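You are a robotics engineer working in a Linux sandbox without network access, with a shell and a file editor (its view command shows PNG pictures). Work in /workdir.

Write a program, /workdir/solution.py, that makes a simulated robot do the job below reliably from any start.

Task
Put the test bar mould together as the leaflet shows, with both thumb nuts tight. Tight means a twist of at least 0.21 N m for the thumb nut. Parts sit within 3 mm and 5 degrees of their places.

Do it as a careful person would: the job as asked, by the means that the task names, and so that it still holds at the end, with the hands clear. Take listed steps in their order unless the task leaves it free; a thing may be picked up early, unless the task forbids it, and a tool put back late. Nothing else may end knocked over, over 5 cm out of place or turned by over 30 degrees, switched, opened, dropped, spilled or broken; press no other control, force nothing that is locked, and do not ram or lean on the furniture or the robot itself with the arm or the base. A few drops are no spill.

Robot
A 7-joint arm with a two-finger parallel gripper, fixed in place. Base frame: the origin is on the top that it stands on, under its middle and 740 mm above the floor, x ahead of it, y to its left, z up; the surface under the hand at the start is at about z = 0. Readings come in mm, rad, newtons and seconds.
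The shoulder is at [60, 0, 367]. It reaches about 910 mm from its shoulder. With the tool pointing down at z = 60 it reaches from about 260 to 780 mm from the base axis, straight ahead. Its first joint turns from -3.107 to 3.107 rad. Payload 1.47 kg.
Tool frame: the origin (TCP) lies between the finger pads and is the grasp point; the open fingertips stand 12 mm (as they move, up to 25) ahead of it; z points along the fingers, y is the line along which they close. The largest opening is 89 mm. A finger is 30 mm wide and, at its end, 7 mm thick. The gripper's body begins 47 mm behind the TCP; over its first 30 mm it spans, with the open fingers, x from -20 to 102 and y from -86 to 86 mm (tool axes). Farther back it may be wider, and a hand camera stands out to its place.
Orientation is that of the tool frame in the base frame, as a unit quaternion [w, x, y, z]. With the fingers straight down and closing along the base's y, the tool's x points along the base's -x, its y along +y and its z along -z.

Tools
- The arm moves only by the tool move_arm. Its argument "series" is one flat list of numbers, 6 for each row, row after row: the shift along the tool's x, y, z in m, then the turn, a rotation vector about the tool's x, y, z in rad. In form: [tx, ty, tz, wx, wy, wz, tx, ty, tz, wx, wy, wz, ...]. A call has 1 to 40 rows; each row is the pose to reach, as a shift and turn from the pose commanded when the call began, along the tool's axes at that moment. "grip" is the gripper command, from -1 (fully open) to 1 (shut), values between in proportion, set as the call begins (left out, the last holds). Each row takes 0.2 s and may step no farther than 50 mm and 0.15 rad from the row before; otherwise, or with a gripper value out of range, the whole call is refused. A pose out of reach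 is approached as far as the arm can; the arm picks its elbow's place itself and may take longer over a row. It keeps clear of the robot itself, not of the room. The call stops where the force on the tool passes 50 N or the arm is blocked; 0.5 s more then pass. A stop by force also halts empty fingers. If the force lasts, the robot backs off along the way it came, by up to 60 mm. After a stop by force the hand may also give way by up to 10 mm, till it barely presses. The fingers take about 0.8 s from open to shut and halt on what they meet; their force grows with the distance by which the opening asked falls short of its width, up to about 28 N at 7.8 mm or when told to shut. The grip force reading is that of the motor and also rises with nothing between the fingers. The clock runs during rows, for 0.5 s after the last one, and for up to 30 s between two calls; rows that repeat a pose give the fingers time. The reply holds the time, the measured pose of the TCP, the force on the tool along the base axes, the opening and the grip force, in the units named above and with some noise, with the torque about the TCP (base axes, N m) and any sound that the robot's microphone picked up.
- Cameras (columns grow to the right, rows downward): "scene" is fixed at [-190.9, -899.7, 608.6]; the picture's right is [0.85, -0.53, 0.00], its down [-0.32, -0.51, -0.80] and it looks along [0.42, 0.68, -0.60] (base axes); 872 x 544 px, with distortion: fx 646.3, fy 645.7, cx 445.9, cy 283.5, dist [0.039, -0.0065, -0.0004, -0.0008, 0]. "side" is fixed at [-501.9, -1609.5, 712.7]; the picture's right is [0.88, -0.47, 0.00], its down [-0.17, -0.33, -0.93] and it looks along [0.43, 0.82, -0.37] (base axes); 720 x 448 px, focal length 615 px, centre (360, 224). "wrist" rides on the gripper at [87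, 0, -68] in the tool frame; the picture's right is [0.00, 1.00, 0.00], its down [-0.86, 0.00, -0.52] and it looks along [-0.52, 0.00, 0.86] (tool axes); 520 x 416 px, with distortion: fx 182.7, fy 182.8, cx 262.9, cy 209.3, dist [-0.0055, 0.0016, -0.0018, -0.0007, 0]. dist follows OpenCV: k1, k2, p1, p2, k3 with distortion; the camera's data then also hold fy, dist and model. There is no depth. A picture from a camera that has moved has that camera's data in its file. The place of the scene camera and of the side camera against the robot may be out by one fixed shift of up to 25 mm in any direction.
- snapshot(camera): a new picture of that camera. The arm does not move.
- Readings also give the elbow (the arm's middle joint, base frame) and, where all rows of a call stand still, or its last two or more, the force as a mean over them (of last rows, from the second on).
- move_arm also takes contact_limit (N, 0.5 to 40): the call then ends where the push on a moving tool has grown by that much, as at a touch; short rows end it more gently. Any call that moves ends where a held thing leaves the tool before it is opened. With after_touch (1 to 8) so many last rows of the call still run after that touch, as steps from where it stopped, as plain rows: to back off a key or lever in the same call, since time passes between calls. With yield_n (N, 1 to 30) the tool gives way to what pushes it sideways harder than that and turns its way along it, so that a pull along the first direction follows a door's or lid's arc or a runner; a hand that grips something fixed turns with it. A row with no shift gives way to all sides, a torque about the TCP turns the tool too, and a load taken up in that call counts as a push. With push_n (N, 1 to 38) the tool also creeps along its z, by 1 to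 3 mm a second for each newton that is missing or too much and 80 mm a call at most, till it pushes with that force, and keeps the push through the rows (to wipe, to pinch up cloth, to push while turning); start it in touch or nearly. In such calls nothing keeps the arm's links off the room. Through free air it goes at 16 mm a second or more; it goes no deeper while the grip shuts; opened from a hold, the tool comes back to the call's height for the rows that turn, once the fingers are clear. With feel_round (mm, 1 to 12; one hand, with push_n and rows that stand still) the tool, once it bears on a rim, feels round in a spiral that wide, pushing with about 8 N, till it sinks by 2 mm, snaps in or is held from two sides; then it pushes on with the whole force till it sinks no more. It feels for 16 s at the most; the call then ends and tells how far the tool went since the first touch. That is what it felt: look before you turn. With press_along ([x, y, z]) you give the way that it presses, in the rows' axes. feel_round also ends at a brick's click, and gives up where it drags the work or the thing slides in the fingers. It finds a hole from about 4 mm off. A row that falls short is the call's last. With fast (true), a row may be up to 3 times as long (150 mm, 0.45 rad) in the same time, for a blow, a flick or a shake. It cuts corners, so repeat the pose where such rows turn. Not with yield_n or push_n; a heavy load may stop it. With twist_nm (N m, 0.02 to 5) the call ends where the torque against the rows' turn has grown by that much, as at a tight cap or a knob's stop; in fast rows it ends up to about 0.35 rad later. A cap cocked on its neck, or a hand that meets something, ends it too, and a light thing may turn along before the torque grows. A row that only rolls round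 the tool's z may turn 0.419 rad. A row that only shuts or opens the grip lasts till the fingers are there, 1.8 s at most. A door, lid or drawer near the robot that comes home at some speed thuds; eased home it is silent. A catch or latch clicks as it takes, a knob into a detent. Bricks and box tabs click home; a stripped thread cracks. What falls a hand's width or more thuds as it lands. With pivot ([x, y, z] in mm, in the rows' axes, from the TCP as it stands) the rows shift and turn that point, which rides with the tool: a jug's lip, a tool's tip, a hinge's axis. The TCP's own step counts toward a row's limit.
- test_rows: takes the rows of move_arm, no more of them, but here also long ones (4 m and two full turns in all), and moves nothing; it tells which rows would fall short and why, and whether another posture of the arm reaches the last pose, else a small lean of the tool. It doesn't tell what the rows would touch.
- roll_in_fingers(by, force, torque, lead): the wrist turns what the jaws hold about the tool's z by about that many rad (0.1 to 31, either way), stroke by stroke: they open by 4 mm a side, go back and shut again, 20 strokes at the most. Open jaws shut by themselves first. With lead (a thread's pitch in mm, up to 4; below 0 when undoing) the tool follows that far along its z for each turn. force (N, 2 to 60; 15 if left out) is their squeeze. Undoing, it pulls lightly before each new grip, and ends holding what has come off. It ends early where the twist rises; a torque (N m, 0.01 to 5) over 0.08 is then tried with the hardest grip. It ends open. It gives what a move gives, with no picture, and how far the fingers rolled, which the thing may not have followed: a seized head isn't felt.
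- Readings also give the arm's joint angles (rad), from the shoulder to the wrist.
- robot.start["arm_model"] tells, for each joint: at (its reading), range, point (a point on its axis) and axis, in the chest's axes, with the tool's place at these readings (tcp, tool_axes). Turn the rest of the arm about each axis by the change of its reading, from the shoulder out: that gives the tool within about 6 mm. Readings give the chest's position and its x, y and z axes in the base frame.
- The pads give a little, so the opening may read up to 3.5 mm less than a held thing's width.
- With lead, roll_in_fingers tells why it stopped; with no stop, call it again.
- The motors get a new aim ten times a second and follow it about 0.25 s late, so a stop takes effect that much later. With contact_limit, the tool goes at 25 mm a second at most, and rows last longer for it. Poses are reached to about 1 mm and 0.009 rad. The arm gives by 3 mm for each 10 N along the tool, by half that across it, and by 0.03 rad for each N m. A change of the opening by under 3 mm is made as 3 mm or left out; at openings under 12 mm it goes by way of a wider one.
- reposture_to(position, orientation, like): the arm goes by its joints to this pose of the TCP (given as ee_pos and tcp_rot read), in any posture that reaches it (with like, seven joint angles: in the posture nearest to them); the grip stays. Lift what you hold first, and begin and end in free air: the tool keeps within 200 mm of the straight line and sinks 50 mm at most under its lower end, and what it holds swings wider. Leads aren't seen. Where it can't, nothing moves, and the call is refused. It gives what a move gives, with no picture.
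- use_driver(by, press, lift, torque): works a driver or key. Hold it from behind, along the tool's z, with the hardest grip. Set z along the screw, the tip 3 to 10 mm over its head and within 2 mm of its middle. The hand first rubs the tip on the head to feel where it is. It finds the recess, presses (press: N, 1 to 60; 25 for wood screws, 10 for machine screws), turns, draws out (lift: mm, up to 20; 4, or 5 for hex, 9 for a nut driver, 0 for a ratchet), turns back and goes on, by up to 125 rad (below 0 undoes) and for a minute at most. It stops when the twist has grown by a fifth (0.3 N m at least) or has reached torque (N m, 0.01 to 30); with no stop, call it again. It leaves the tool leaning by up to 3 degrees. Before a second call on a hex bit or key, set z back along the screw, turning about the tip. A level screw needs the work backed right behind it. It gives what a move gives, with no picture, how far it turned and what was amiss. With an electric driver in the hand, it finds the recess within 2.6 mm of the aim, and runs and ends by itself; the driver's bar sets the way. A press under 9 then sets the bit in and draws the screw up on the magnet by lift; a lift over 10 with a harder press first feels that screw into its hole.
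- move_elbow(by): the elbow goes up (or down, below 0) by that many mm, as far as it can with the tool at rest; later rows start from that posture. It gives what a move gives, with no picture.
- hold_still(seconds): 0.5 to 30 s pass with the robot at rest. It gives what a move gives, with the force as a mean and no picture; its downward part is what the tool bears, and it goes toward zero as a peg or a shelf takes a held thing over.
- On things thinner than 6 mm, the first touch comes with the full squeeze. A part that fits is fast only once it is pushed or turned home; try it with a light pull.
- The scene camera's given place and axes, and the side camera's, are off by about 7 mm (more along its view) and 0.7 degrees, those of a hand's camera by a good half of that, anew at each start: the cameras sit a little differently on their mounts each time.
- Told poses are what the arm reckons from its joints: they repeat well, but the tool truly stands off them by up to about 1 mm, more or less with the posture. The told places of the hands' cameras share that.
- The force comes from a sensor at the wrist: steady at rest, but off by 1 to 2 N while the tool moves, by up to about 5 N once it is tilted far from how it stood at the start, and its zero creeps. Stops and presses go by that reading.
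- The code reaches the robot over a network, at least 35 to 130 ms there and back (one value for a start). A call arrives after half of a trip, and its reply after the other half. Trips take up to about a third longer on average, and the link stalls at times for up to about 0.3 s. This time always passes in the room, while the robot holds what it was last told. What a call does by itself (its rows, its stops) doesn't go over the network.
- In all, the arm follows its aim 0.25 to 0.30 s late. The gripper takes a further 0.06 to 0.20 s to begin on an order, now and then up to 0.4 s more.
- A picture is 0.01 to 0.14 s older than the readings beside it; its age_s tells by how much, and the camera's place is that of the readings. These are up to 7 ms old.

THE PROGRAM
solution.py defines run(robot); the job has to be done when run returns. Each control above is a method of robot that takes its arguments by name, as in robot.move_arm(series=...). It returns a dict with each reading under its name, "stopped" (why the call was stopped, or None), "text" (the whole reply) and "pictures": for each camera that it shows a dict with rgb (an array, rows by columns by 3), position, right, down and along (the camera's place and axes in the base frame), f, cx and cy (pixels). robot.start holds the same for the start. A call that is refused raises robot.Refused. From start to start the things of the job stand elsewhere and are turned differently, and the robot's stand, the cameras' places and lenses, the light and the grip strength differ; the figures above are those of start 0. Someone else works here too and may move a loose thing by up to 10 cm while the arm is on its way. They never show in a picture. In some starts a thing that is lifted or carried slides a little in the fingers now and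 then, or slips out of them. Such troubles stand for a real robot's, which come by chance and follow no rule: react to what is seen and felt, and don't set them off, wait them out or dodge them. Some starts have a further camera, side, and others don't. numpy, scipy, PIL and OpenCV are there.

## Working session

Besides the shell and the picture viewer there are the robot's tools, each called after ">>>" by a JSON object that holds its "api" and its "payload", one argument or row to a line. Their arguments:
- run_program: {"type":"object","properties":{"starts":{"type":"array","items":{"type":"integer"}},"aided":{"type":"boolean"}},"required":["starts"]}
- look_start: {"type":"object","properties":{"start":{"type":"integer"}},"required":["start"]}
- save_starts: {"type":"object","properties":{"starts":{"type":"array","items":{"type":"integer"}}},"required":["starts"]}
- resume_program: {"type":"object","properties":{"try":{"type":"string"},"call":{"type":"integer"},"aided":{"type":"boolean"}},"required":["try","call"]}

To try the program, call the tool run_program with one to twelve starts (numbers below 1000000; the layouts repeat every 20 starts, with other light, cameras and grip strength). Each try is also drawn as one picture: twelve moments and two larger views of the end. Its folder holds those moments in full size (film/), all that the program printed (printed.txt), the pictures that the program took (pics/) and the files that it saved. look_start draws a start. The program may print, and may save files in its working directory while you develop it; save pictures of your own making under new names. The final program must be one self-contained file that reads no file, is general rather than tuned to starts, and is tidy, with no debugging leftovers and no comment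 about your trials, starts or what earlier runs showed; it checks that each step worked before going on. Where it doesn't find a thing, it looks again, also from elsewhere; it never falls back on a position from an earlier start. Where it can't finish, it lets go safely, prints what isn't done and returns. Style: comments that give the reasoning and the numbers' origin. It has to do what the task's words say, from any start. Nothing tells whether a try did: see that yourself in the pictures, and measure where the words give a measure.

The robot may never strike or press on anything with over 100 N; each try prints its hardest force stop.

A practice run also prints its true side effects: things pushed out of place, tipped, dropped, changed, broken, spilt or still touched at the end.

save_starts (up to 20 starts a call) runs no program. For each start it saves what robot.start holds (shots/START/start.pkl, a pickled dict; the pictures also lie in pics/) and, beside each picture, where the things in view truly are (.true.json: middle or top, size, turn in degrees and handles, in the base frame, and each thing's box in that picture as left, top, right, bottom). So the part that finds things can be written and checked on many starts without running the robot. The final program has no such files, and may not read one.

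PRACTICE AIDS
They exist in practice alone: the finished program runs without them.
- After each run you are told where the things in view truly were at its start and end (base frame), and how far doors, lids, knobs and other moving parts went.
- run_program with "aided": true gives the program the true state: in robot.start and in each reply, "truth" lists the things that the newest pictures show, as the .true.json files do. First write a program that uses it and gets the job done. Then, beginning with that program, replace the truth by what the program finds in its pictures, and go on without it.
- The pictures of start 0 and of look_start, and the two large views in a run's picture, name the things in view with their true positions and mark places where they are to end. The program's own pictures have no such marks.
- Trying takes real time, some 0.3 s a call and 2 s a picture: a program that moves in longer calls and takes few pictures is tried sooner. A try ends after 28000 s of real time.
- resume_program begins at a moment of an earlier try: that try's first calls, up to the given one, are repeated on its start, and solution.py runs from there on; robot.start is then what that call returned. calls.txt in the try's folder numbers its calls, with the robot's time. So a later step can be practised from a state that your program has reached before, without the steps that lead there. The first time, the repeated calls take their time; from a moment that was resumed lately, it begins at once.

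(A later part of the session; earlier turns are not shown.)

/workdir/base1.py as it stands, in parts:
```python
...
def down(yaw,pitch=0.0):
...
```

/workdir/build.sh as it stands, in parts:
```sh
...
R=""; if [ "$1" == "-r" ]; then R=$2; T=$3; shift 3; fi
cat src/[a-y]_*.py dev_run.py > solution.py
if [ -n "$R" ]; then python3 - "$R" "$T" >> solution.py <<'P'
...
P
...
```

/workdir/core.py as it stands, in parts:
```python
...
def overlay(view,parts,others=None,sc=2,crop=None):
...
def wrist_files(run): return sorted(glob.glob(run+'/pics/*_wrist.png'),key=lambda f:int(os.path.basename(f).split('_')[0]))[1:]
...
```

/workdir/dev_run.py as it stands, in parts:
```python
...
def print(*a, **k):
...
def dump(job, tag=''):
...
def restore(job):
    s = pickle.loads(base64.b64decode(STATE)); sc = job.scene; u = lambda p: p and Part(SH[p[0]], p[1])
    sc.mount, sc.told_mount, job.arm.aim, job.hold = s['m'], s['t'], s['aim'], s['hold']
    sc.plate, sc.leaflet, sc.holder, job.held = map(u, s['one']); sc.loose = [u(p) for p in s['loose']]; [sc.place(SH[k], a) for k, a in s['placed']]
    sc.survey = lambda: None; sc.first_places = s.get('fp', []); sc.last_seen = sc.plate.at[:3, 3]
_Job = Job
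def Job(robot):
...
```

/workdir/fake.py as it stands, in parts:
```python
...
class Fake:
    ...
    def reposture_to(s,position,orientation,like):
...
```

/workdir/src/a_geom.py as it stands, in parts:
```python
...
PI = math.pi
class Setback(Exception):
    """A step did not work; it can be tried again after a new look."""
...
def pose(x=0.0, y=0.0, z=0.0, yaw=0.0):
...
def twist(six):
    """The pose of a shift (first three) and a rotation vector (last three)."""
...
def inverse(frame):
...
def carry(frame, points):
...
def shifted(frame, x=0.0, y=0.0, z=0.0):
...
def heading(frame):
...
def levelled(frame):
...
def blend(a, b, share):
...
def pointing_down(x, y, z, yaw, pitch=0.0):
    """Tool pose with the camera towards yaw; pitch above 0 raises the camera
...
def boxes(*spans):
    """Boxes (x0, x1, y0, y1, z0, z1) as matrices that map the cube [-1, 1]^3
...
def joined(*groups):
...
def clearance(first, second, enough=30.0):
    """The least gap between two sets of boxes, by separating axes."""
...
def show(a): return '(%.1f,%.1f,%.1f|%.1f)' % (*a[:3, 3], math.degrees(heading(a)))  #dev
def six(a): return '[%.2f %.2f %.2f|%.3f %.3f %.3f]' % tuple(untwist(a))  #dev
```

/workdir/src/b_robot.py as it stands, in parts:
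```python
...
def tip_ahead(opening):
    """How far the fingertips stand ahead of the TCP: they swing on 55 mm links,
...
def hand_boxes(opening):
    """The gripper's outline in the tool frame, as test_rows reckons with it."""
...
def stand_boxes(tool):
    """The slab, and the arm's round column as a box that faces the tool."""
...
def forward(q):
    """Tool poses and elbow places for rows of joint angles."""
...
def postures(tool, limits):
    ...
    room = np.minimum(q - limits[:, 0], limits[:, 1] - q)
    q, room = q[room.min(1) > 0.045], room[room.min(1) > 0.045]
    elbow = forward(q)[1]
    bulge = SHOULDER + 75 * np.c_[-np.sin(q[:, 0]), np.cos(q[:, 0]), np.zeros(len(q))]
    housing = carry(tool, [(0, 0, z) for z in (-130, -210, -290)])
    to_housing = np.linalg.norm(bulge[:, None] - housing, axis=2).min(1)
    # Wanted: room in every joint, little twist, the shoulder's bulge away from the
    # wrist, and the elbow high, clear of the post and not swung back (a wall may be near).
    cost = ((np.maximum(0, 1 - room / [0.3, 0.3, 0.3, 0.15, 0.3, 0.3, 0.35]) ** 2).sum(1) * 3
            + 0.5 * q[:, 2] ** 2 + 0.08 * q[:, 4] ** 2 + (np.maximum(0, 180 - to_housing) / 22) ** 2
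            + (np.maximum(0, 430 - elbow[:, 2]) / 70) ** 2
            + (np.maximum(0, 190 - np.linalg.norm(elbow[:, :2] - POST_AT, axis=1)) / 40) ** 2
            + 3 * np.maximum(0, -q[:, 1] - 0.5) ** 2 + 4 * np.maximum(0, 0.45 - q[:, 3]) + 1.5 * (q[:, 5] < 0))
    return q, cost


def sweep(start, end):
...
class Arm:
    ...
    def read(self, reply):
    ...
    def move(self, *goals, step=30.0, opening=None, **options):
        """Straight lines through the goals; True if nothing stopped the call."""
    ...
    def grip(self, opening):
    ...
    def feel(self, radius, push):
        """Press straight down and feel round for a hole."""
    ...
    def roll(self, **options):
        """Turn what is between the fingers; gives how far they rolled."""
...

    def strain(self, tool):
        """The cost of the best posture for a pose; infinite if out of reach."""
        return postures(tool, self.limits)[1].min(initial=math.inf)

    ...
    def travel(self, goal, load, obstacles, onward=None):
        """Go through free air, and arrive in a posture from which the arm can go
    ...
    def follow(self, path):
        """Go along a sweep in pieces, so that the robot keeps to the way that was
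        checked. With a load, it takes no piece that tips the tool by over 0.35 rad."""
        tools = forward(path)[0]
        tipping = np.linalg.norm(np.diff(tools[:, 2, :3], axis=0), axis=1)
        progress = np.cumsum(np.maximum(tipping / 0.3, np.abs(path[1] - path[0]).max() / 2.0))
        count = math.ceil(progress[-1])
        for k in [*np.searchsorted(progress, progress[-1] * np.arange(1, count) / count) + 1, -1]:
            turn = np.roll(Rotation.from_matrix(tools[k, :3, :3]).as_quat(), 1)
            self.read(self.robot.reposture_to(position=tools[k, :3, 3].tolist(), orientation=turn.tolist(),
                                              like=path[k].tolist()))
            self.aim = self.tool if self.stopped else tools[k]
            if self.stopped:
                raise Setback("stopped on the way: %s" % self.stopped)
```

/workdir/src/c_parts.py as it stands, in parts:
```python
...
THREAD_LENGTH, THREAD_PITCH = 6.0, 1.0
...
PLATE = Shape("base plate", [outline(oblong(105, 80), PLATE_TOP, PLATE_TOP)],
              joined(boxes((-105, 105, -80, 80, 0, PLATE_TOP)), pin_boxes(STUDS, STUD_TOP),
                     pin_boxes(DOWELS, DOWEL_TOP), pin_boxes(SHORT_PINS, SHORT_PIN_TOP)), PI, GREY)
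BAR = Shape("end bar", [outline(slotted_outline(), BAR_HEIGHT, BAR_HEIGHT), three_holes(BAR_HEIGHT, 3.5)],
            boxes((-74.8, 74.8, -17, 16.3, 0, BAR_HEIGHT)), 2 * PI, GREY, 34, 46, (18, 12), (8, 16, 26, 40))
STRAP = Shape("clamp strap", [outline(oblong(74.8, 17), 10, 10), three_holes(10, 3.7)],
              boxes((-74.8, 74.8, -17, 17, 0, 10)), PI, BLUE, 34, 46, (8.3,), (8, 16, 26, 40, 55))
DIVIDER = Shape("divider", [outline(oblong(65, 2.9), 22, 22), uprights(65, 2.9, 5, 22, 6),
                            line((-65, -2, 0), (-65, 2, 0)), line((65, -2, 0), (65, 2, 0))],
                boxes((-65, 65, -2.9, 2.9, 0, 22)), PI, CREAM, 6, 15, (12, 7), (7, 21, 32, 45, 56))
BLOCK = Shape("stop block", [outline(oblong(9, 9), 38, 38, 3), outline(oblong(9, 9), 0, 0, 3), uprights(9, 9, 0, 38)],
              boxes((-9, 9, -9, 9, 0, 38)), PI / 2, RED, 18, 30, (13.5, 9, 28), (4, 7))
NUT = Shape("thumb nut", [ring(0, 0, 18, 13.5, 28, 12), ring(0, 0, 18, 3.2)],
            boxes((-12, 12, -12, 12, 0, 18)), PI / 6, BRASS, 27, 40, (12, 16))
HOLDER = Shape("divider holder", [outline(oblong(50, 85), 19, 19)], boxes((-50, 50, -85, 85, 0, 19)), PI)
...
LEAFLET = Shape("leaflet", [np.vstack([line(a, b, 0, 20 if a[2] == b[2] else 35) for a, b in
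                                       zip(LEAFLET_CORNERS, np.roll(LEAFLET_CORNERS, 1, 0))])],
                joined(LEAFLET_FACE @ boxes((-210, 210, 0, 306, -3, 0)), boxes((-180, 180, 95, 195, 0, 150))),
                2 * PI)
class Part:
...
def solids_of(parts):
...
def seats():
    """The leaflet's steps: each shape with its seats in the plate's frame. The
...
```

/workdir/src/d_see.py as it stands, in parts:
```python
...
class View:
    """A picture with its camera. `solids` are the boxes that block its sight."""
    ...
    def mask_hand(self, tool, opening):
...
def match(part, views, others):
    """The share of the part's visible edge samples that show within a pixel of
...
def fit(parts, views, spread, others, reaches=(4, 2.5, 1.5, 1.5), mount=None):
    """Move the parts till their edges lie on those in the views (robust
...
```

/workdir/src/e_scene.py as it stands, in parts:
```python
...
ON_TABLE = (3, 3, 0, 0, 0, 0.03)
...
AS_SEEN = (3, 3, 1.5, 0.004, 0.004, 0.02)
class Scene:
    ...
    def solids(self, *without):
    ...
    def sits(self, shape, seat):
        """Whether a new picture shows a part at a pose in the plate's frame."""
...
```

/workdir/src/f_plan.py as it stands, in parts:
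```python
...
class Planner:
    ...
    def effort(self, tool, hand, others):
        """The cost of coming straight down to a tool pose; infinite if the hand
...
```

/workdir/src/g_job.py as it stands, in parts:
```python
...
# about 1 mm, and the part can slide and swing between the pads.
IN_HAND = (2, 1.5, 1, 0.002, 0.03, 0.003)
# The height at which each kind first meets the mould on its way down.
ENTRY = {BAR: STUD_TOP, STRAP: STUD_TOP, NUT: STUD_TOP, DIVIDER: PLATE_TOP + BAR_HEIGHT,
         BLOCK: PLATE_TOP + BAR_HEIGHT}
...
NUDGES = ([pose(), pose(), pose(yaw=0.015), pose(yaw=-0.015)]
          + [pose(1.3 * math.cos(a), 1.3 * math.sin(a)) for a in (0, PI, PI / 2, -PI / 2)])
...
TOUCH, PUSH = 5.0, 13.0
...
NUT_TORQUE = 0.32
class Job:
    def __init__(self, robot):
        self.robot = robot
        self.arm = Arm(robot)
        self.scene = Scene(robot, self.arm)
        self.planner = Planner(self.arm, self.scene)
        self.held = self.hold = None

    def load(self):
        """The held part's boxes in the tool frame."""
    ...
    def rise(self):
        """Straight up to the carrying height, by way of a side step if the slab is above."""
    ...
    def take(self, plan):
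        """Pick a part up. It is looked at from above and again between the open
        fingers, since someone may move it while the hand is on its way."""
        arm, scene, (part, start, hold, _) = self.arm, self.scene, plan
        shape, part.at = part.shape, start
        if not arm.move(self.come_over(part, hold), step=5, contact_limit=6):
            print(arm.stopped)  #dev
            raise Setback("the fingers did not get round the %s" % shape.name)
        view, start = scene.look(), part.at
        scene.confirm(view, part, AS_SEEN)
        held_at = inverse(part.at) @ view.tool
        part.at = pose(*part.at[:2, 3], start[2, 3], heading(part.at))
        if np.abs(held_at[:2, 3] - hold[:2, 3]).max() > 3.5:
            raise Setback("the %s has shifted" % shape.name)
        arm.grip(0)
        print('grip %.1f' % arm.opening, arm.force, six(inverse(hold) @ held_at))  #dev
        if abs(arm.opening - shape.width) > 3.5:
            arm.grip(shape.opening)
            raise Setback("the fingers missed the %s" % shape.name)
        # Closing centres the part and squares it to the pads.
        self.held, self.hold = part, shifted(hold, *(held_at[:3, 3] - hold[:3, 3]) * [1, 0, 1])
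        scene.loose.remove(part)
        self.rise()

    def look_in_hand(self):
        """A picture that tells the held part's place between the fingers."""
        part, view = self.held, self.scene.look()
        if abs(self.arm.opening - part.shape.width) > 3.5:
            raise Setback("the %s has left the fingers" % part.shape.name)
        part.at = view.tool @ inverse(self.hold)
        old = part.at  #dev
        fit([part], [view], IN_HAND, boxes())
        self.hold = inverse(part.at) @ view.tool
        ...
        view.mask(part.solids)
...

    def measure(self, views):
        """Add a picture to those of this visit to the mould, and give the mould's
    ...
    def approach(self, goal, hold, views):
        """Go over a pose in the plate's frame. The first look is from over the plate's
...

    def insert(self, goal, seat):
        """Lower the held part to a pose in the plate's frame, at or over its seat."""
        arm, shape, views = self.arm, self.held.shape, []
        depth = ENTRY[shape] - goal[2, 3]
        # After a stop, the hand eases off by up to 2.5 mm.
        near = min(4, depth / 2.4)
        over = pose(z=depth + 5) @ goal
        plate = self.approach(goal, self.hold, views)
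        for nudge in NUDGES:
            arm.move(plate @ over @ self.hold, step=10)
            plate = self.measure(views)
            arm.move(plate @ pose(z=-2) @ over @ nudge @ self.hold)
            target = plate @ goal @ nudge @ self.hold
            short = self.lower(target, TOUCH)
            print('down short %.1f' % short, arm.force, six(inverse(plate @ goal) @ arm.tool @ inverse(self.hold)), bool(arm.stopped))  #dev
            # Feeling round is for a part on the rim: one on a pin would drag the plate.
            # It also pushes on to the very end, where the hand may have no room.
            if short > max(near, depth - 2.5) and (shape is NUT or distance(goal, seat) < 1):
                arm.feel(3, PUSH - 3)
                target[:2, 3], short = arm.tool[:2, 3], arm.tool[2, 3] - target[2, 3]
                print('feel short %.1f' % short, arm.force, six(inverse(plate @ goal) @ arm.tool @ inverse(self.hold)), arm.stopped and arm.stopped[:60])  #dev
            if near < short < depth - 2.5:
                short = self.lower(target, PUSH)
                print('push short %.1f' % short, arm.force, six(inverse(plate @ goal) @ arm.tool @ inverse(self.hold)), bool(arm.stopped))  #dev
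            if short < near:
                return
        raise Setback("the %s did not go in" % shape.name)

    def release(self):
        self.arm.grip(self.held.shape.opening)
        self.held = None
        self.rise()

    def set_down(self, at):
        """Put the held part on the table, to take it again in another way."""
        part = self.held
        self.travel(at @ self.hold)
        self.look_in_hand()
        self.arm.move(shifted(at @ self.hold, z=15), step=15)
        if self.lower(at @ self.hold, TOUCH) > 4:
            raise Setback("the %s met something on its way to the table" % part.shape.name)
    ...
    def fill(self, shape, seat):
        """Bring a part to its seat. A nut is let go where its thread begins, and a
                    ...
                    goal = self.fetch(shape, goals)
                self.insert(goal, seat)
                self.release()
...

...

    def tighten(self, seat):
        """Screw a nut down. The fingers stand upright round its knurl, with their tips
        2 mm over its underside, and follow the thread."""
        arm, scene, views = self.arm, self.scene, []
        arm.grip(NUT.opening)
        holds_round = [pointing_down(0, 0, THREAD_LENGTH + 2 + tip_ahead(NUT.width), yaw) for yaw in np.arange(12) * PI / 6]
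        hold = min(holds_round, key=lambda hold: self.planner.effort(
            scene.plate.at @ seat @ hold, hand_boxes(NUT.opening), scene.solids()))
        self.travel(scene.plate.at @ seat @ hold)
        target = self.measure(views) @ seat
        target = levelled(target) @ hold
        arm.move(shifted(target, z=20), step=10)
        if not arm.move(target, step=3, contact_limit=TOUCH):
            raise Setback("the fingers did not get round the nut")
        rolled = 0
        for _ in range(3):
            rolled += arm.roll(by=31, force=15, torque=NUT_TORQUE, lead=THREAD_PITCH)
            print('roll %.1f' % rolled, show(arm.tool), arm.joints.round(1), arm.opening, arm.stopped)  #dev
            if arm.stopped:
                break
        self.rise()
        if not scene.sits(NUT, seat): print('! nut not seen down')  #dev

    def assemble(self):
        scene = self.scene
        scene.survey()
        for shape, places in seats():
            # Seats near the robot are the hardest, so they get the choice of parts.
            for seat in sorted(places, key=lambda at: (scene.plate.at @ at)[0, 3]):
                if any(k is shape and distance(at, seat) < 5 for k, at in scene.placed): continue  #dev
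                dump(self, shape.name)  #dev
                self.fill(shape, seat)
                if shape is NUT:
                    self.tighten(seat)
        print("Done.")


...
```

```bash
cd /workdir && for s in 8 17; do echo "--- $s"; sed -n '/== thumb nut/,$p' runs/023_start$s/log.txt | grep -vE '^(confirm|hand|grip)' | cut -c1-200; done
```

```text
--- 8
== thumb nut @439.6 
plan 2.1 (526.2,-348.2,0.0|100.4) [0.00 0.00 -30.82|0.000 0.000 0.000] (-77.0,0.0,56.0|30.0) 0
down short -0.3 [-0.5  0.7  0. ] [-0.90 0.40 -0.33|0.003 -0.001 0.003] True
plate [0.75 -0.32 0.98|-0.002 0.002 0.003] 0.85 185
sits thumb nut [-0.16 0.23 0.26|0.000 0.000 -0.000] 0.93 40
plate [0.54 0.39 1.13|-0.002 -0.005 0.005] 0.95 250
roll 21.1 (327.6,12.1,80.5|-174.8) [ 0.4  0.1 -0.4  2.9  0.2  0.1  3. ] 41.4 None
roll 23.9 (325.2,10.3,75.3|-179.4) [ 0.9  0.1 -0.7  2.9  0.6  0.1  2.7] 25.5 the force on the tool passed its limit at 50 N (the readings are from after the stop); the commanded pose is now the measur
plate [-0.45 -1.32 0.10|-0.007 -0.007 0.017] 0.84 235
sits thumb nut [1.07 1.03 1.43|-0.001 0.001 0.000] 0.94 29
== thumb nut @554.3 
plan 2.6 (733.7,-306.7,0.0|-30.1) [-1.67 0.00 -32.78|0.000 0.150 0.000] (77.0,0.0,56.0|30.0) 0
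down short 6.1 [-0.6  0.7  0.3] [-0.91 -0.30 6.13|-0.001 -0.001 0.000] True
push short -1.1 [-3.2  1.   1.9] [-1.54 -0.22 -1.07|-0.001 0.002 0.000] False
plate [-2.02 -1.88 -0.19|-0.004 0.009 0.022] 0.79 263
sits thumb nut [-0.64 -0.86 0.68|0.000 -0.001 -0.000] 0.87 40
plate [-1.45 -1.56 0.51|-0.004 0.003 0.024] 0.91 285
roll 17.1 (434.9,-96.0,80.3|145.7) [ 0.6  0.4 -0.7  2.5  0.7  0.4  3. ] 38.8 None
roll 32.8 (435.1,-96.4,78.1|144.8) [ 0.6  0.4 -0.7  2.5  0.8  0.4  2.9] 38.8 None
roll 38.4 (434.7,-96.7,77.5|-124.0) [ 0.3  0.3 -0.4  2.5  0.5  0.3  1.5] 39.1 the twist at the wrist rose to the torque asked for
plate [-1.15 -1.41 0.51|-0.003 0.002 0.023] 0.92 300
sits thumb nut [-0.55 0.10 -0.38|-0.002 -0.001 -0.000] 0.93 40
Done.
--- 17
== thumb nut @614.4 
plan 2.1 (258.5,-249.1,-0.0|80.0) [0.00 0.00 -30.82|0.000 0.000 0.000] (-77.0,0.0,56.0|-150.0) 0
down short 7.3 [-0.3 -0.4  0. ] [-0.08 0.40 7.28|0.003 -0.001 -0.003] True
feel short -2.3 [-0.4 -0.7  0.4] [-1.08 0.33 -2.32|0.001 0.003 -0.012] stopped in row 3: it sank and bears again, or is held from t
plate [-0.01 0.61 0.32|0.003 -0.010 0.004] 0.83 280
sits thumb nut [0.85 1.02 0.69|-0.001 0.001 -0.000] 0.85 41
plate [-0.47 0.63 0.85|0.002 -0.005 0.004] 0.91 242
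roll 19.9 (240.4,226.8,79.6|-150.6) [ 1.7  0.2 -0.7  2.8  0.6  0.2  3.1] 42.0 None
roll 35.6 (239.6,227.0,78.0|-151.6) [ 1.8  0.2 -0.7  2.8  0.7  0.2  3.1] 41.6 None
roll 38.2 (239.8,227.0,77.6|-102.5) [ 1.5  0.1 -0.5  2.9  0.5  0.2  2.3] 42.0 the twist at the wrist rose to the torque asked for
plate [-1.90 -0.15 -0.32|0.001 0.002 -0.003] 0.82 175
sits thumb nut [0.08 -0.15 -0.08|-0.001 -0.001 -0.000] 0.80 40
== thumb nut @796.5 
plan 2.8 (72.6,-270.1,0.0|-89.9) [3.12 0.00 -34.14|0.000 -0.300 0.000] (77.0,0.0,56.0|120.0) 0
down short 6.2 [-0.4 -0.5 -0.7] [-0.05 0.07 6.17|-0.002 -0.002 0.001] True
push short -0.1 [ 1.5 -2.8  1.1] [0.76 -0.51 -0.14|-0.004 -0.003 0.001] False
plate [-0.65 0.79 1.85|0.004 0.003 -0.007] 0.81 193
sits thumb nut [0.11 0.65 -0.12|-0.001 -0.001 0.000] 0.98 42
plate [-0.73 1.05 1.20|-0.002 -0.000 -0.009] 0.87 228
roll 10.5 (237.6,72.2,81.7|-130.6) [ 0.7 -0.1 -0.6  3.2 -0.6  0.1  3. ] 42.0 None
roll 16.8 (240.0,72.6,79.9|-145.0) [ 0.6 -0.1 -0.3  3.2 -0.3  0.1  3.1] 42.4 None
roll 20.2 (238.4,72.3,79.1|-170.7) [ 0.1 -0.1  0.4  3.2  0.4  0.1  3.1] 28.0 the arm has no room for the strokes
SHORT time_s: 1022.9
ee_pos: [238.4, 72.3, 79.1]
tcp_rot: [-0.019, -0.081, 0.997, -0.001]
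force: [-2.5, 0.1, 4.7]
torque: [0.04, -0.01, 0.0]
finger_gap: 28.0
grasp_force: 22.4
joint angles: [0.129, -0.103, 0.417, 3.152, 0.445, 0.133, 3.081]
elbow: [75.0, 23.0, 663.0]
out of reach, approached as far as the
plate [-0.49 -0.38 1.20|-0.001 -0.001 -0.017] 0.87 209
sits thumb nut [-0.12 1.63 1.18|-0.001 -0.000 0.000] 0.97 31
Done.
```

```bash
cd /workdir && for s in 8 17; do grep -B1 roll_in runs/023_start$s/calls.txt | tr '\n' ';' | cut -c1-600; echo; done; cat > t18.py <<'E'
from core import *
import sys
# montage of wrist pictures by call numbers range
run=sys.argv[1]; F=wrist_files(run); idx=list(map(int,sys.argv[2].split(',')))
crop=list(map(int,sys.argv[3].split(','))) if len(sys.argv)>3 else [0,0,520,416]; sc=float(sys.argv[4]) if len(sys.argv)>4 else 1
ims=[cv2.resize(cv2.imread(F[i])[crop[1]:crop[3],crop[0]:crop[2]],None,fx=sc,fy=sc,interpolation=cv2.INTER_CUBIC) for i in idx]
n=max(1,int(1600//ims[0].shape[1])); 
while len(ims)%n and len(ims)>n: ims.append(ims[0]*0)
cv2.imwrite('v/a.png',np.vstack([np.hstack(ims[k:k+n]) for k in range(0,len(ims),n)]))
E
cat > pidx.py <<'E'
import sys
run,t=sys.argv[1],float(sys.argv[2]); L=[l.split() for l in open(run+'/calls.txt')]
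print(sum(1 for l in L if l[-1]=='snapshot' and float(l[1])<t))
E
n=$(python3 pidx.py runs/023_start5 254.4); echo $n; python3 t18.py runs/023_start5 $((n+1)),$((n+3)),$((n+5)),$((n+8)) 160,20,360,330 2
```

```text
372 473.1 s move_arm;373 537.8 s roll_in_fingers;374 552.5 s roll_in_fingers;--;408 589.0 s move_arm;409 650.4 s roll_in_fingers;410 710.5 s roll_in_fingers;411 746.1 s roll_in_fingers;

523 645.3 s move_arm;524 710.1 s roll_in_fingers;525 770.4 s roll_in_fingers;526 795.2 s roll_in_fingers;--;561 834.0 s move_arm;562 901.2 s roll_in_fingers;563 968.4 s roll_in_fingers;564 1022.1 s roll_in_fingers;

35
```

View /workdir/v/a.png

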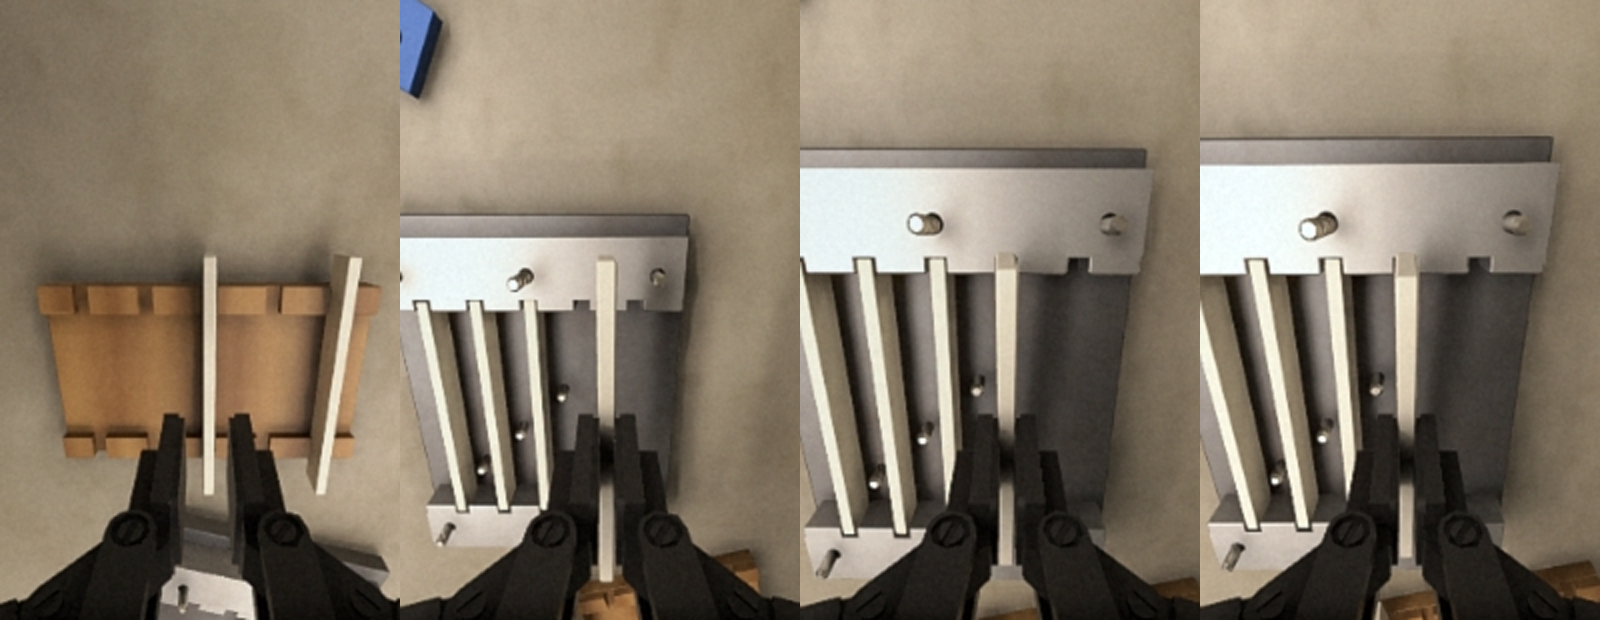

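```bash
cd /workdir && cat >> core.py <<'E'
SH={s.name:s for s in (PLATE,BAR,STRAP,DIVIDER,BLOCK,NUT,HOLDER,LEAFLET)}
def state(run,t): return pickle.load(open(f'{run}/state_{t}.pkl','rb'))
def pic_index(run,t): return sum(1 for l in open(run+'/calls.txt') if l.split()[-1]=='snapshot' and float(l.split()[1])<t)
def st_view(run,S,i,opening):
    f=wrist_files(run)[i]; p=json.load(open(f[:-4]+'.json')); p['rgb']=cv2.imread(f)[:,:,::-1].copy(); v=View(p); v.eye=v.told@S['m']; v.mask_hand(v.told@inverse(S['t']),opening); return v
E
cat > t19.py <<'E'
from core import *
run='runs/023_start5'; S=state(run,254.4); n=pic_index(run,254.4)
v=st_view(run,S,n+1,15); p=Part(DIVIDER,pose(339.7,-325.5,11.5,math.radians(-163.9))); fit([p],[v],ON_TABLE,boxes()); h0=inverse(p.at)@v.tool
ims=[overlay(v,[p],sc=3,crop=(200,130,330,330))]
fit([p],[v],AS_SEEN,boxes()); h1=inverse(p.at)@v.tool; print(six(h1@inverse(h0)))
for k in (2,3,4,5):
    v=st_view(run,S,n+k,6); p.at=v.tool@inverse(h0); fit([p],[v],IN_HAND,boxes()); print(k,six(h0@inverse(v.tool)@p.at),match(p,[v],boxes()))
    if k<5: ims.append(overlay(v,[p],sc=3,crop=(200,130,330,330)))
cv2.imwrite('v/a.png',np.hstack(ims))
E
python3 t19.py
```

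```text
[0.09 -0.00 1.75|-0.000 0.001 0.000]
2 [-1.93 0.11 0.04|-0.000 -0.004 0.000] (np.float32(0.5116279), 43)
3 [-1.80 0.86 0.02|-0.000 -0.003 0.002] (np.float32(0.5030088), 42)
4 [-1.27 0.77 -0.01|-0.000 -0.005 0.001] (np.float32(0.5025972), 42)
5 [2.35 0.12 -0.04|-0.000 0.001 -0.000] (np.float32(0.47847453), 40)
```

View /workdir/v/a.png

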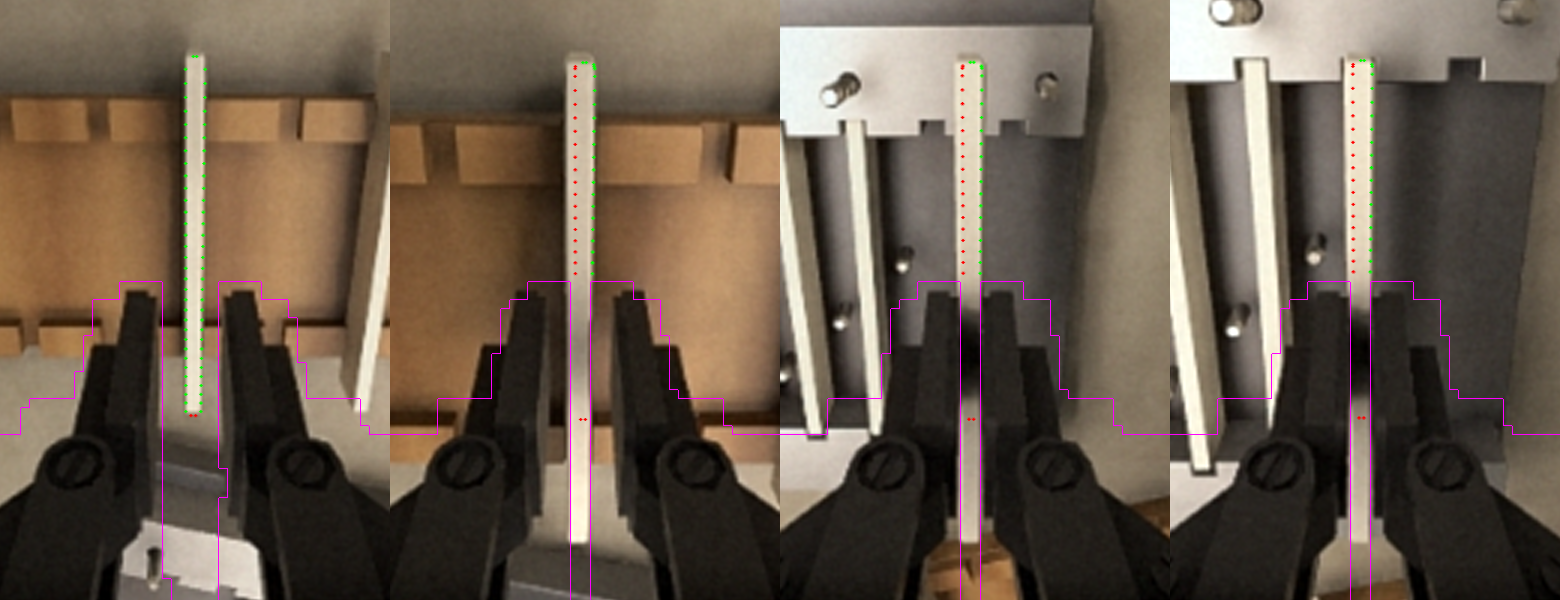

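```bash
cd /workdir && sed -i 's/float(l.split()\[1\])<t)/float(l.split()[1])<t+0.05)/' core.py && sed -i 's/<t))/<t+0.05))/' pidx.py && python3 t19.py
```

```text
[0.09 -0.00 1.75|-0.000 0.001 0.000]
2 [-1.93 0.11 0.04|-0.000 -0.004 0.000] (np.float32(0.5116279), 43)
3 [-1.80 0.86 0.02|-0.000 -0.003 0.002] (np.float32(0.5030088), 42)
4 [-1.27 0.77 -0.01|-0.000 -0.005 0.001] (np.float32(0.5025972), 42)
5 [2.35 0.12 -0.04|-0.000 0.001 -0.000] (np.float32(0.47847453), 40)
```

View /workdir/v/a.png

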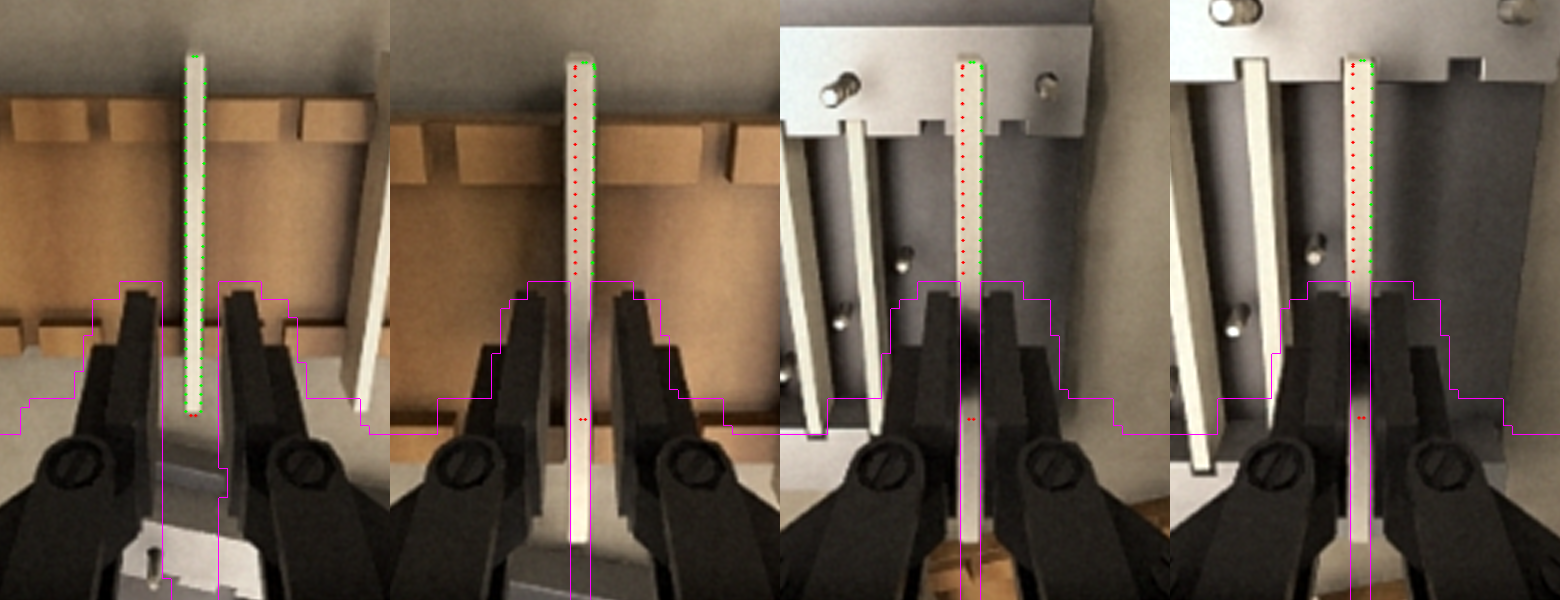

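```bash
cd /workdir && sed -i 's/<t+0.05)/<t+0.15)/' core.py && sed -i 's/<t+0.05))/<t+0.15))/' pidx.py && grep -E ' 25[3-6]\.' runs/023_start5/calls.txt; python3 pidx.py runs/023_start5 254.4; ls runs/023_start5/pics | grep wrist.png | head -3; sed -i 's/n=pic_index(run,254.4)/n=36/' t19.py; python3 t19.py
```

```text
164 253.0 s move_arm
165 254.4 s move_arm
166 254.5 s snapshot
167 255.4 s move_arm
36
000_wrist.png
004_wrist.png
008_wrist.png
[0.03 -0.00 -0.16|-0.000 -0.001 0.000]
2 [0.14 0.36 -0.30|-0.000 0.016 0.001] (np.float32(0.893086), 32)
3 [-1.26 0.37 -0.46|0.000 -0.003 0.001] (np.float32(0.9411765), 34)
4 [-1.23 0.24 -0.01|0.000 -0.030 0.001] (np.float32(0.93741035), 34)
5 [-1.23 0.21 0.03|0.000 -0.034 0.001] (np.float32(0.93778664), 34)
```

View /workdir/v/a.png

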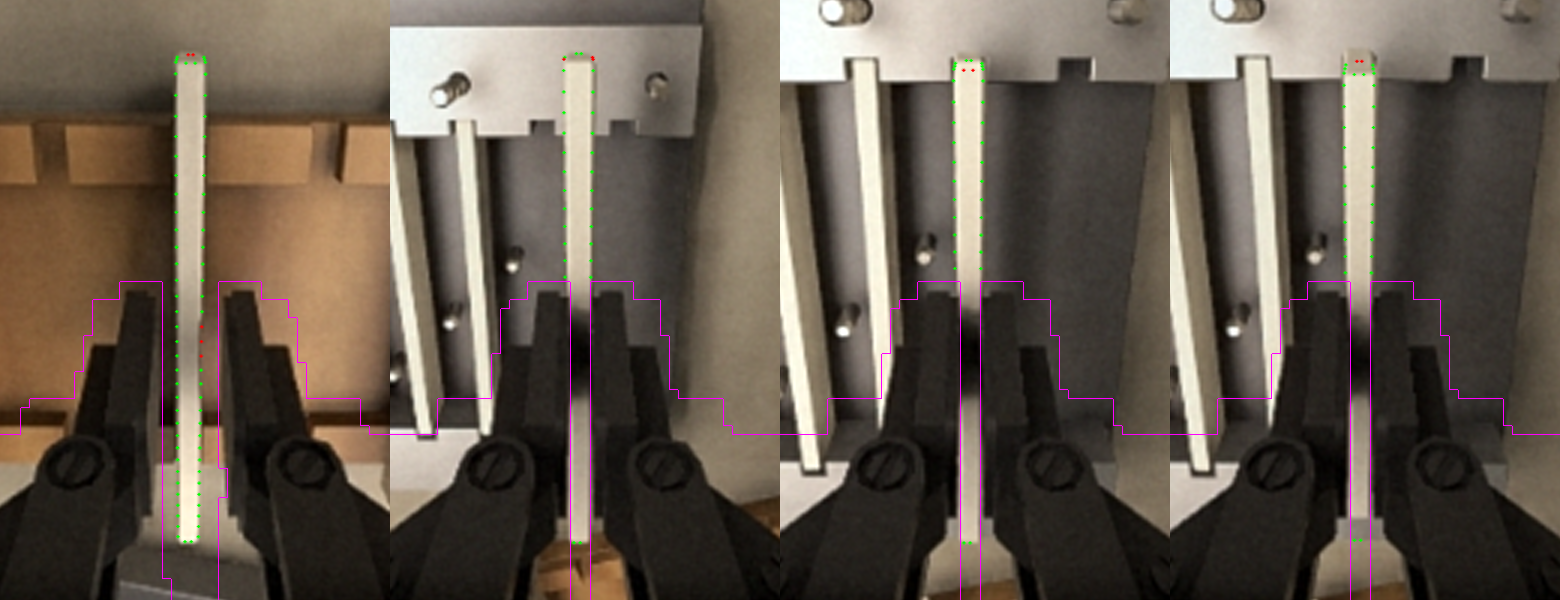

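```bash
cd /workdir && cat > dev_x.py <<'E'

def run(robot):
    job=Job(robot); arm=job.arm; sc=job.scene; np.set_printoptions(precision=1,suppress=True)
    seat=sorted(seats()[-1][1],key=lambda at:(sc.plate.at@at)[0,3])[0]
    job.fill(NUT,seat); dump(job,'nut on')
    arm.grip(40); z=THREAD_LENGTH+2+tip_ahead(27)
    job.travel(sc.plate.at@seat@pointing_down(0,0,z,0.7)); stud=levelled(job.measure([])@seat)
    for q7 in (0,-1.5,1.5,-2.6):
        q=arm.joints.copy(); q[6]=q7; arm.follow(sweep(arm.joints,q))
        t=pointing_down(*stud[:2,3],stud[2,3]+z,heading(arm.aim)); arm.move(shifted(t,z=20)); arm.move(t,step=3,contact_limit=5)
        t0=job.robot.time; j0=arm.joints
        r=arm.roll(by=8,force=15,torque=0.3,lead=1); z-=1.27
        print('!',j0,arm.joints,r,job.robot.last['strokes'],'%.0fs'%(job.robot.time-t0),(arm.tool-t)[:3,3],arm.stopped)
        job.rise()
E
./build.sh -r 023_start8 439.6 dev_x.py
```

```text
1510 solution.pyruns/023_start8 ['341 439.6 s move_arm', '342 439.7 s snapshot']
```

>>> {"api": "resume_program", "payload": {
  "try": "023_start8",
  "call": 342,
  "aided": true
}}

```text
start 8: the program ran to its end; ended at 558 s after 52 calls; force stops 2, the hardest at 66 N; side effects: none; picture: runs/024_start8/film.png
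truly, at the start (base frame, mm): slotted end bar middle [334.0, 126.0, 11.0], turned -36.0 degrees; clamp strap middle [221.0, 173.0, 5.0], turned -32.0 degrees; slotted end bar middle [196.0, 0.0, 11.0], turned -48.0 degrees; clamp strap middle [173.0, 331.0, 5.0], turned -17.0 degrees; divider strip middle [518.0, -184.0, 23.0], turned -65.0 degrees; divider strip middle [547.0, -170.0, 23.0], turned -65.0 degrees; divider strip middle [575.0, -156.0, 23.0], turned -65.0 degrees; divider strip middle [604.0, -143.0, 23.0], turned -65.0 degrees; divider strip middle [633.0, -129.0, 23.0], turned -65.0 degrees; stop block middle [422.0, -300.0, 19.0], turned -30.0 degrees; stop block middle [619.0, -352.0, 19.0], turned -17.0 degrees; stop block middle [681.0, -85.0, 19.0], turned -41.0 degrees; thumb nut middle [526.0, -348.0, 9.0], turned -67.0 degrees; thumb nut middle [733.0, -307.0, 9.0], turned -81.0 degrees; mould base plate middle [382.0, -42.0, 33.0], turned -45.0 degrees; divider holder middle [575.0, -156.0, 10.0], turned -65.0 degrees
truly, at the end (base frame, mm): slotted end bar middle [310.0, 4.0, 29.0], turned 141.0 degrees; clamp strap middle [430.0, -93.0, 45.0], turned -39.0 degrees; slotted end bar middle [430.0, -93.0, 29.0], turned -40.0 degrees; clamp strap middle [311.0, 4.0, 45.0], turned 141.0 degrees; divider strip middle [337.0, -85.0, 29.0], turned -39.0 degrees; divider strip middle [354.0, -65.0, 29.0], turned -39.0 degrees; divider strip middle [371.0, -45.0, 29.0], turned -39.0 degrees; divider strip middle [404.0, -5.0, 29.0], turned -39.0 degrees; divider strip middle [387.0, -25.0, 29.0], turned -39.0 degrees; stop block middle [374.0, -64.0, 37.0], turned -130.0 degrees; stop block middle [371.0, -28.0, 37.0], turned 141.0 degrees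; stop block middle [376.0, -100.0, 37.0], turned -129.0 degrees; thumb nut middle [311.0, 4.0, 62.0], turned -13.0 degrees; thumb nut middle [733.0, -307.0, 9.0], turned -81.0 degrees; mould base plate middle [370.0, -45.0, 33.0], turned -39.0 degrees; divider holder middle [575.0, -156.0, 10.0], turned -65.0 degrees
! [ 0.   0.   0.   3.  -0.   0.1 -0. ] [ 0.2  0.  -0.1  3.   0.   0.1  1.7] 7.994 4 29s [ 0.   1.4 -1.4] None
! [ 0.3  0.  -0.2  3.   0.   0.1 -1.6] [ 1.   0.1 -0.8  3.   0.4  0.1  3. ] 7.994 3 21s [-5.4 -0.2 -2.9] None
! [ 1.2  0.1 -1.   2.9  0.6  0.2  1.5] [ 1.2  0.1 -1.   3.   0.6  0.2  1.8] 0.175 1 4s [-9.4 -0.5 -0.7] the force on the tool passed its limit at 50 N
! [ 1.8  0.1 -1.6  2.9  0.5  0.3 -2.4] [ 1.9  0.1 -1.7  2.9  0.6  0.3 -2.5] 0.0 0 2s [-0.6  0.1 17.4] the jaws are shut, and hold nothing
```

```bash
cd /workdir && python3 - <<'E'
p='src/b_robot.py'; s=open(p).read()
s=s.replace("cost = ((np.maximum(0, 1 - room / [0.3, 0.3, 0.3, 0.15, 0.3, 0.3, 0.35]) ** 2).sum(1) * 3","cost = (np.maximum(0, 1 - room / [0.3, 0.3, 0.3, 0.15, 0.3, 0.3, 0.35]) ** 2 @ [3, 3, 3, 10, 3, 3, 3]")
s=s.replace('''    def strain(self''','''    def free_roll(self, obstacles):
        """The longest range of the last joint that keeps the hand clear. It stays
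        well off the joint's ends, where the other joints would join in."""
        q = np.tile(self.joints, (47, 1))
        q[:, 6] = np.linspace(-2.3, 2.3, len(q))
        others, hand = joined(obstacles, stand_boxes(self.tool)), hand_boxes(self.opening)
        clear = [clearance(tool @ hand, others) > 12 for tool in forward(q)[0]]
        runs = [[angle for angle, _ in run] for free, run in
                itertools.groupby(zip(q[:, 6], clear), key=lambda pair: pair[1]) if free]
        longest = max(runs, key=len, default=[0])
        return longest[0], longest[-1]

    def strain(self''')
open(p,'w').write(s)

p='src/g_job.py'; s=open(p).read()
a=s.index("    def tighten"); b=s.index("    def assemble")
s=s[:a]+'''    def tighten(self, seat):
        """Screw a nut down. The fingers stand upright round its knurl, with their tips
        2 mm over its underside, and follow the thread."""
        arm, scene = self.arm, self.scene
        arm.grip(NUT.opening)
        height = THREAD_LENGTH + 2 + tip_ahead(NUT.width)
        self.travel(min((scene.plate.at @ seat @ pointing_down(0, 0, height, yaw) for yaw in np.arange(12) * PI / 6),
                        key=lambda tool: self.planner.effort(tool, hand_boxes(NUT.opening), scene.solids())))
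        stud = self.measure([]) @ seat
        target = pointing_down(*carry(stud, [0, 0, height]), heading(arm.aim))
        arm.move(shifted(target, z=20), step=10)
        if not arm.move(target, step=3, contact_limit=TOUCH):
            raise Setback("the fingers did not get round the nut")
        # Left to itself, roll_in_fingers runs the wrist to its end and the tool strays
        # off the stud. So it gets one stroke at a time, each from the same posture.
        low, high = arm.free_roll(solids_of([scene.leaflet]))
        posture, rolled = np.r_[arm.joints[:6], low], 0.0
        target = pointing_down(*target[:3, 3], heading(forward(posture[None])[0][0]))
        while rolled < 2 * PI * (THREAD_LENGTH / THREAD_PITCH + 2) and high - low > 0.5:
            arm.go(shifted(target, z=-min(THREAD_LENGTH, rolled / (2 * PI) * THREAD_PITCH)), posture)
            rolled += arm.roll(by=min(4.0, high - low), force=15, torque=NUT_TORQUE, lead=THREAD_PITCH)
            print('roll %.1f' % rolled, show(arm.tool), arm.joints.round(1), arm.opening, arm.stopped)  #dev
            if arm.stopped:
                break
        arm.grip(0)
        before = arm.torque[2]
        print('grip', arm.opening, arm.force, arm.torque)  #dev
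        for _ in range(3):
            arm.move(arm.aim @ pose(yaw=0.04))
            print('twist', arm.torque[2] - before, show(arm.tool))  #dev
        arm.grip(NUT.opening)
        self.rise()
        if not scene.sits(NUT, seat): print('! nut not seen down')  #dev

'''+s[b:]

a=s.index("    def insert"); b=s.index("    def release")
s=s[:a]+'''    def insert(self, goal, seat):
        """Lower the held part to a pose in the plate's frame, at or over its seat."""
        arm, shape, views = self.arm, self.held.shape, []
        depth = ENTRY[shape] - goal[2, 3]
        plate = self.approach(goal, self.hold, views)
        for nudge in NUDGES:
            arm.move(plate @ pose(z=depth + 5) @ goal @ self.hold, step=10)
            plate = self.measure(views)
            lower = self.hook_in if shape is DIVIDER else self.slip_on
            short = lower(plate @ goal @ nudge, depth)
            print('in short %.1f' % short, arm.force, six(inverse(plate @ goal) @ arm.tool @ inverse(self.hold)), bool(arm.stopped))  #dev
            # After a stop, the hand eases off by up to 2.5 mm.
            if short < min(4, depth / 2.4):
                return
            arm.move(shifted(arm.aim, z=depth + 5 - short), step=10)
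        raise Setback("the %s did not go in" % shape.name)

    def slip_on(self, at, depth):
        """Lower a part with holes onto its pins; gives how far short of `at` it ends."""
        arm, target = self.arm, at @ self.hold
        arm.move(shifted(target, z=depth + 3))
        short = self.lower(target, TOUCH)
        print('down %.1f' % short, end=' ')  #dev
        # Feeling round is for a part on the rim: one on a pin would drag the plate.
        if short > depth - 2.5:
            arm.feel(3, PUSH - 3)
            target[:2, 3], short = arm.tool[:2, 3], arm.tool[2, 3] - target[2, 3]
            print('feel %.1f' % short, arm.stopped and arm.stopped[16:50], end=' ')  #dev
        return self.lower(target, PUSH) if 3.5 < short < depth - 2.5 else short

    def hook_in(self, at, depth):
        """Lower a divider into its slots. It has little play lengthwise and would swing
        in the fingers if one end caught. So one end goes in first, well clear of its
        slot's back, and slides up to that; then the other end comes down."""
        arm = self.arm
        # Tilted by 0.11 rad, the ends are 14 mm apart in height; the low one goes 7 mm in.
        corners = [pose(end * DIVIDER.length / 2, 0, 7) for end in (1, -1)]
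        tilts = [corner @ twist([0, 0, 0, 0, 0.11 * np.sign(corner[0, 3]), 0]) @ inverse(corner) for corner in corners]
        hand, others = hand_boxes(DIVIDER.width), self.scene.solids()
        end, tilt = min(zip((1, -1), tilts), key=lambda pair: self.planner.effort(
            at @ pose(z=depth - 7) @ pair[1] @ self.hold, hand, others))

        def tilted(along, up):
            return at @ pose(end * along, 0, depth - 7 + up) @ tilt @ self.hold

        arm.move(tilted(-3, 11), step=10)
        if not arm.move(tilted(-3, 0), step=1.5, contact_limit=3.5) and arm.tool[2, 3] > tilted(-3, 3)[2, 3]:
            print('low end caught', end=' ')  #dev
            return depth + arm.tool[2, 3] - tilted(-3, 7)[2, 3]
        arm.move(tilted(3, 0), step=0.5, contact_limit=3)
        # It stays 0.3 mm into the touch, so that the arm's slack can't take it away.
        along = end * (inverse(at) @ arm.tool @ inverse(tilt @ self.hold))[0, 3] + 0.3
        print('end', end, 'along %.1f' % along, bool(arm.stopped), end=' ')  #dev
        target = at @ pose(end * along) @ self.hold
        arm.move(*[blend(tilted(along, 0), shifted(target, z=depth - 7), k / 6) for k in range(1, 7)], contact_limit=4)
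        print('level', bool(arm.stopped), end=' ')  #dev
        return self.lower(target, TOUCH + 2)

'''+s[b:]
s=s.replace("self.insert(goal, seat)","self.insert(goal)").replace("def insert(self, goal, seat)","def insert(self, goal)")
s=s.replace('''        part.at = view.tool @ inverse(self.hold)
        old = part.at  #dev
''','''        part.at = view.tool @ inverse(self.grasp)
        old = part.at  #dev
''')
s=s.replace('''        scene.loose.remove(part)
        self.rise()
''','''        self.grasp = self.hold
        scene.loose.remove(part)
        self.rise()
''')
s=s.replace("self.held = self.hold = None","self.held = self.hold = self.grasp = None")
s=s.replace("IN_HAND = (2, 1.5, 1, 0.002, 0.03, 0.003)","IN_HAND = (1, 1.5, 1, 0.002, 0.015, 0.003)")
open(p,'w').write(s)

p='src/b_robot.py'; s=open(p).read()
a=s.index("            turn = np.roll(Rotation.from_matrix(tools[k")
s=s[:a]+'''            self.go(tools[k], path[k])

    def go(self, goal, posture):
        turn = np.roll(Rotation.from_matrix(goal[:3, :3]).as_quat(), 1)
        self.read(self.robot.reposture_to(position=goal[:3, 3].tolist(), orientation=turn.tolist(),
                                          like=posture.tolist()))
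        self.aim = self.tool if self.stopped else goal
        if self.stopped:
            raise Setback("stopped on the way: %s" % self.stopped)
'''
open(p,'w').write(s)
p='dev_run.py'; s=open(p).read()
s=s.replace("sc.survey = lambda: None;","job.grasp = job.hold; sc.survey = lambda: None;")
open(p,'w').write(s)
E
./build.sh; grep -h '^hand' runs/023_*/log.txt runs/019_*/log.txt | awk '{gsub(/[\[\]|]/," "); if ($2^2+$3^2+$4^2>4 || $6^2>0.0009) n++} END{print n, NR}'; grep -h -E '^(lost|search)' runs/023_*/log.txt; grep -h '^sits' runs/023_*/log.txt | awk '{print $2,$(NF-1),$NF}' | sort | tr '\n' ';'
```

```text
1551 solution.py
16 296
lost divider (176.9,-78.3,11.5|-68.2) 0.41 76
search [177. -78.  11.] [0, 0, 0, 0, 0] (174.5,-77.9,11.5|108.3)
lost divider (608.9,-139.0,11.5|-64.6) 0.42 78
search [ 609. -139.   12.] [0, 0, 0, 0, 0] (604.6,-142.7,11.5|115.3)
clamp 0.92 106;clamp 0.99 108;clamp 0.99 117;clamp 1.00 114;divider 0.96 71;divider 0.99 68;divider 0.99 70;divider 0.99 70;divider 0.99 70;divider 0.99 70;divider 1.00 66;divider 1.00 68;divider 1.00 68;divider 1.00 68;divider 1.00 68;divider 1.00 68;divider 1.00 68;divider 1.00 68;end 0.91 126;end 0.94 132;end 0.97 126;end 0.98 128;end 0.98 130;end 0.99 133;end 1.00 121;end 1.00 130;stop 0.86 50;stop 0.88 50;stop 0.94 50;stop 1.00 34;stop 1.00 34;stop 1.00 34;thumb 0.80 40;thumb 0.85 41;thumb 0.87 40;thumb 0.93 40;thumb 0.93 40;thumb 0.94 29;thumb 0.97 31;thumb 0.98 42;
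```

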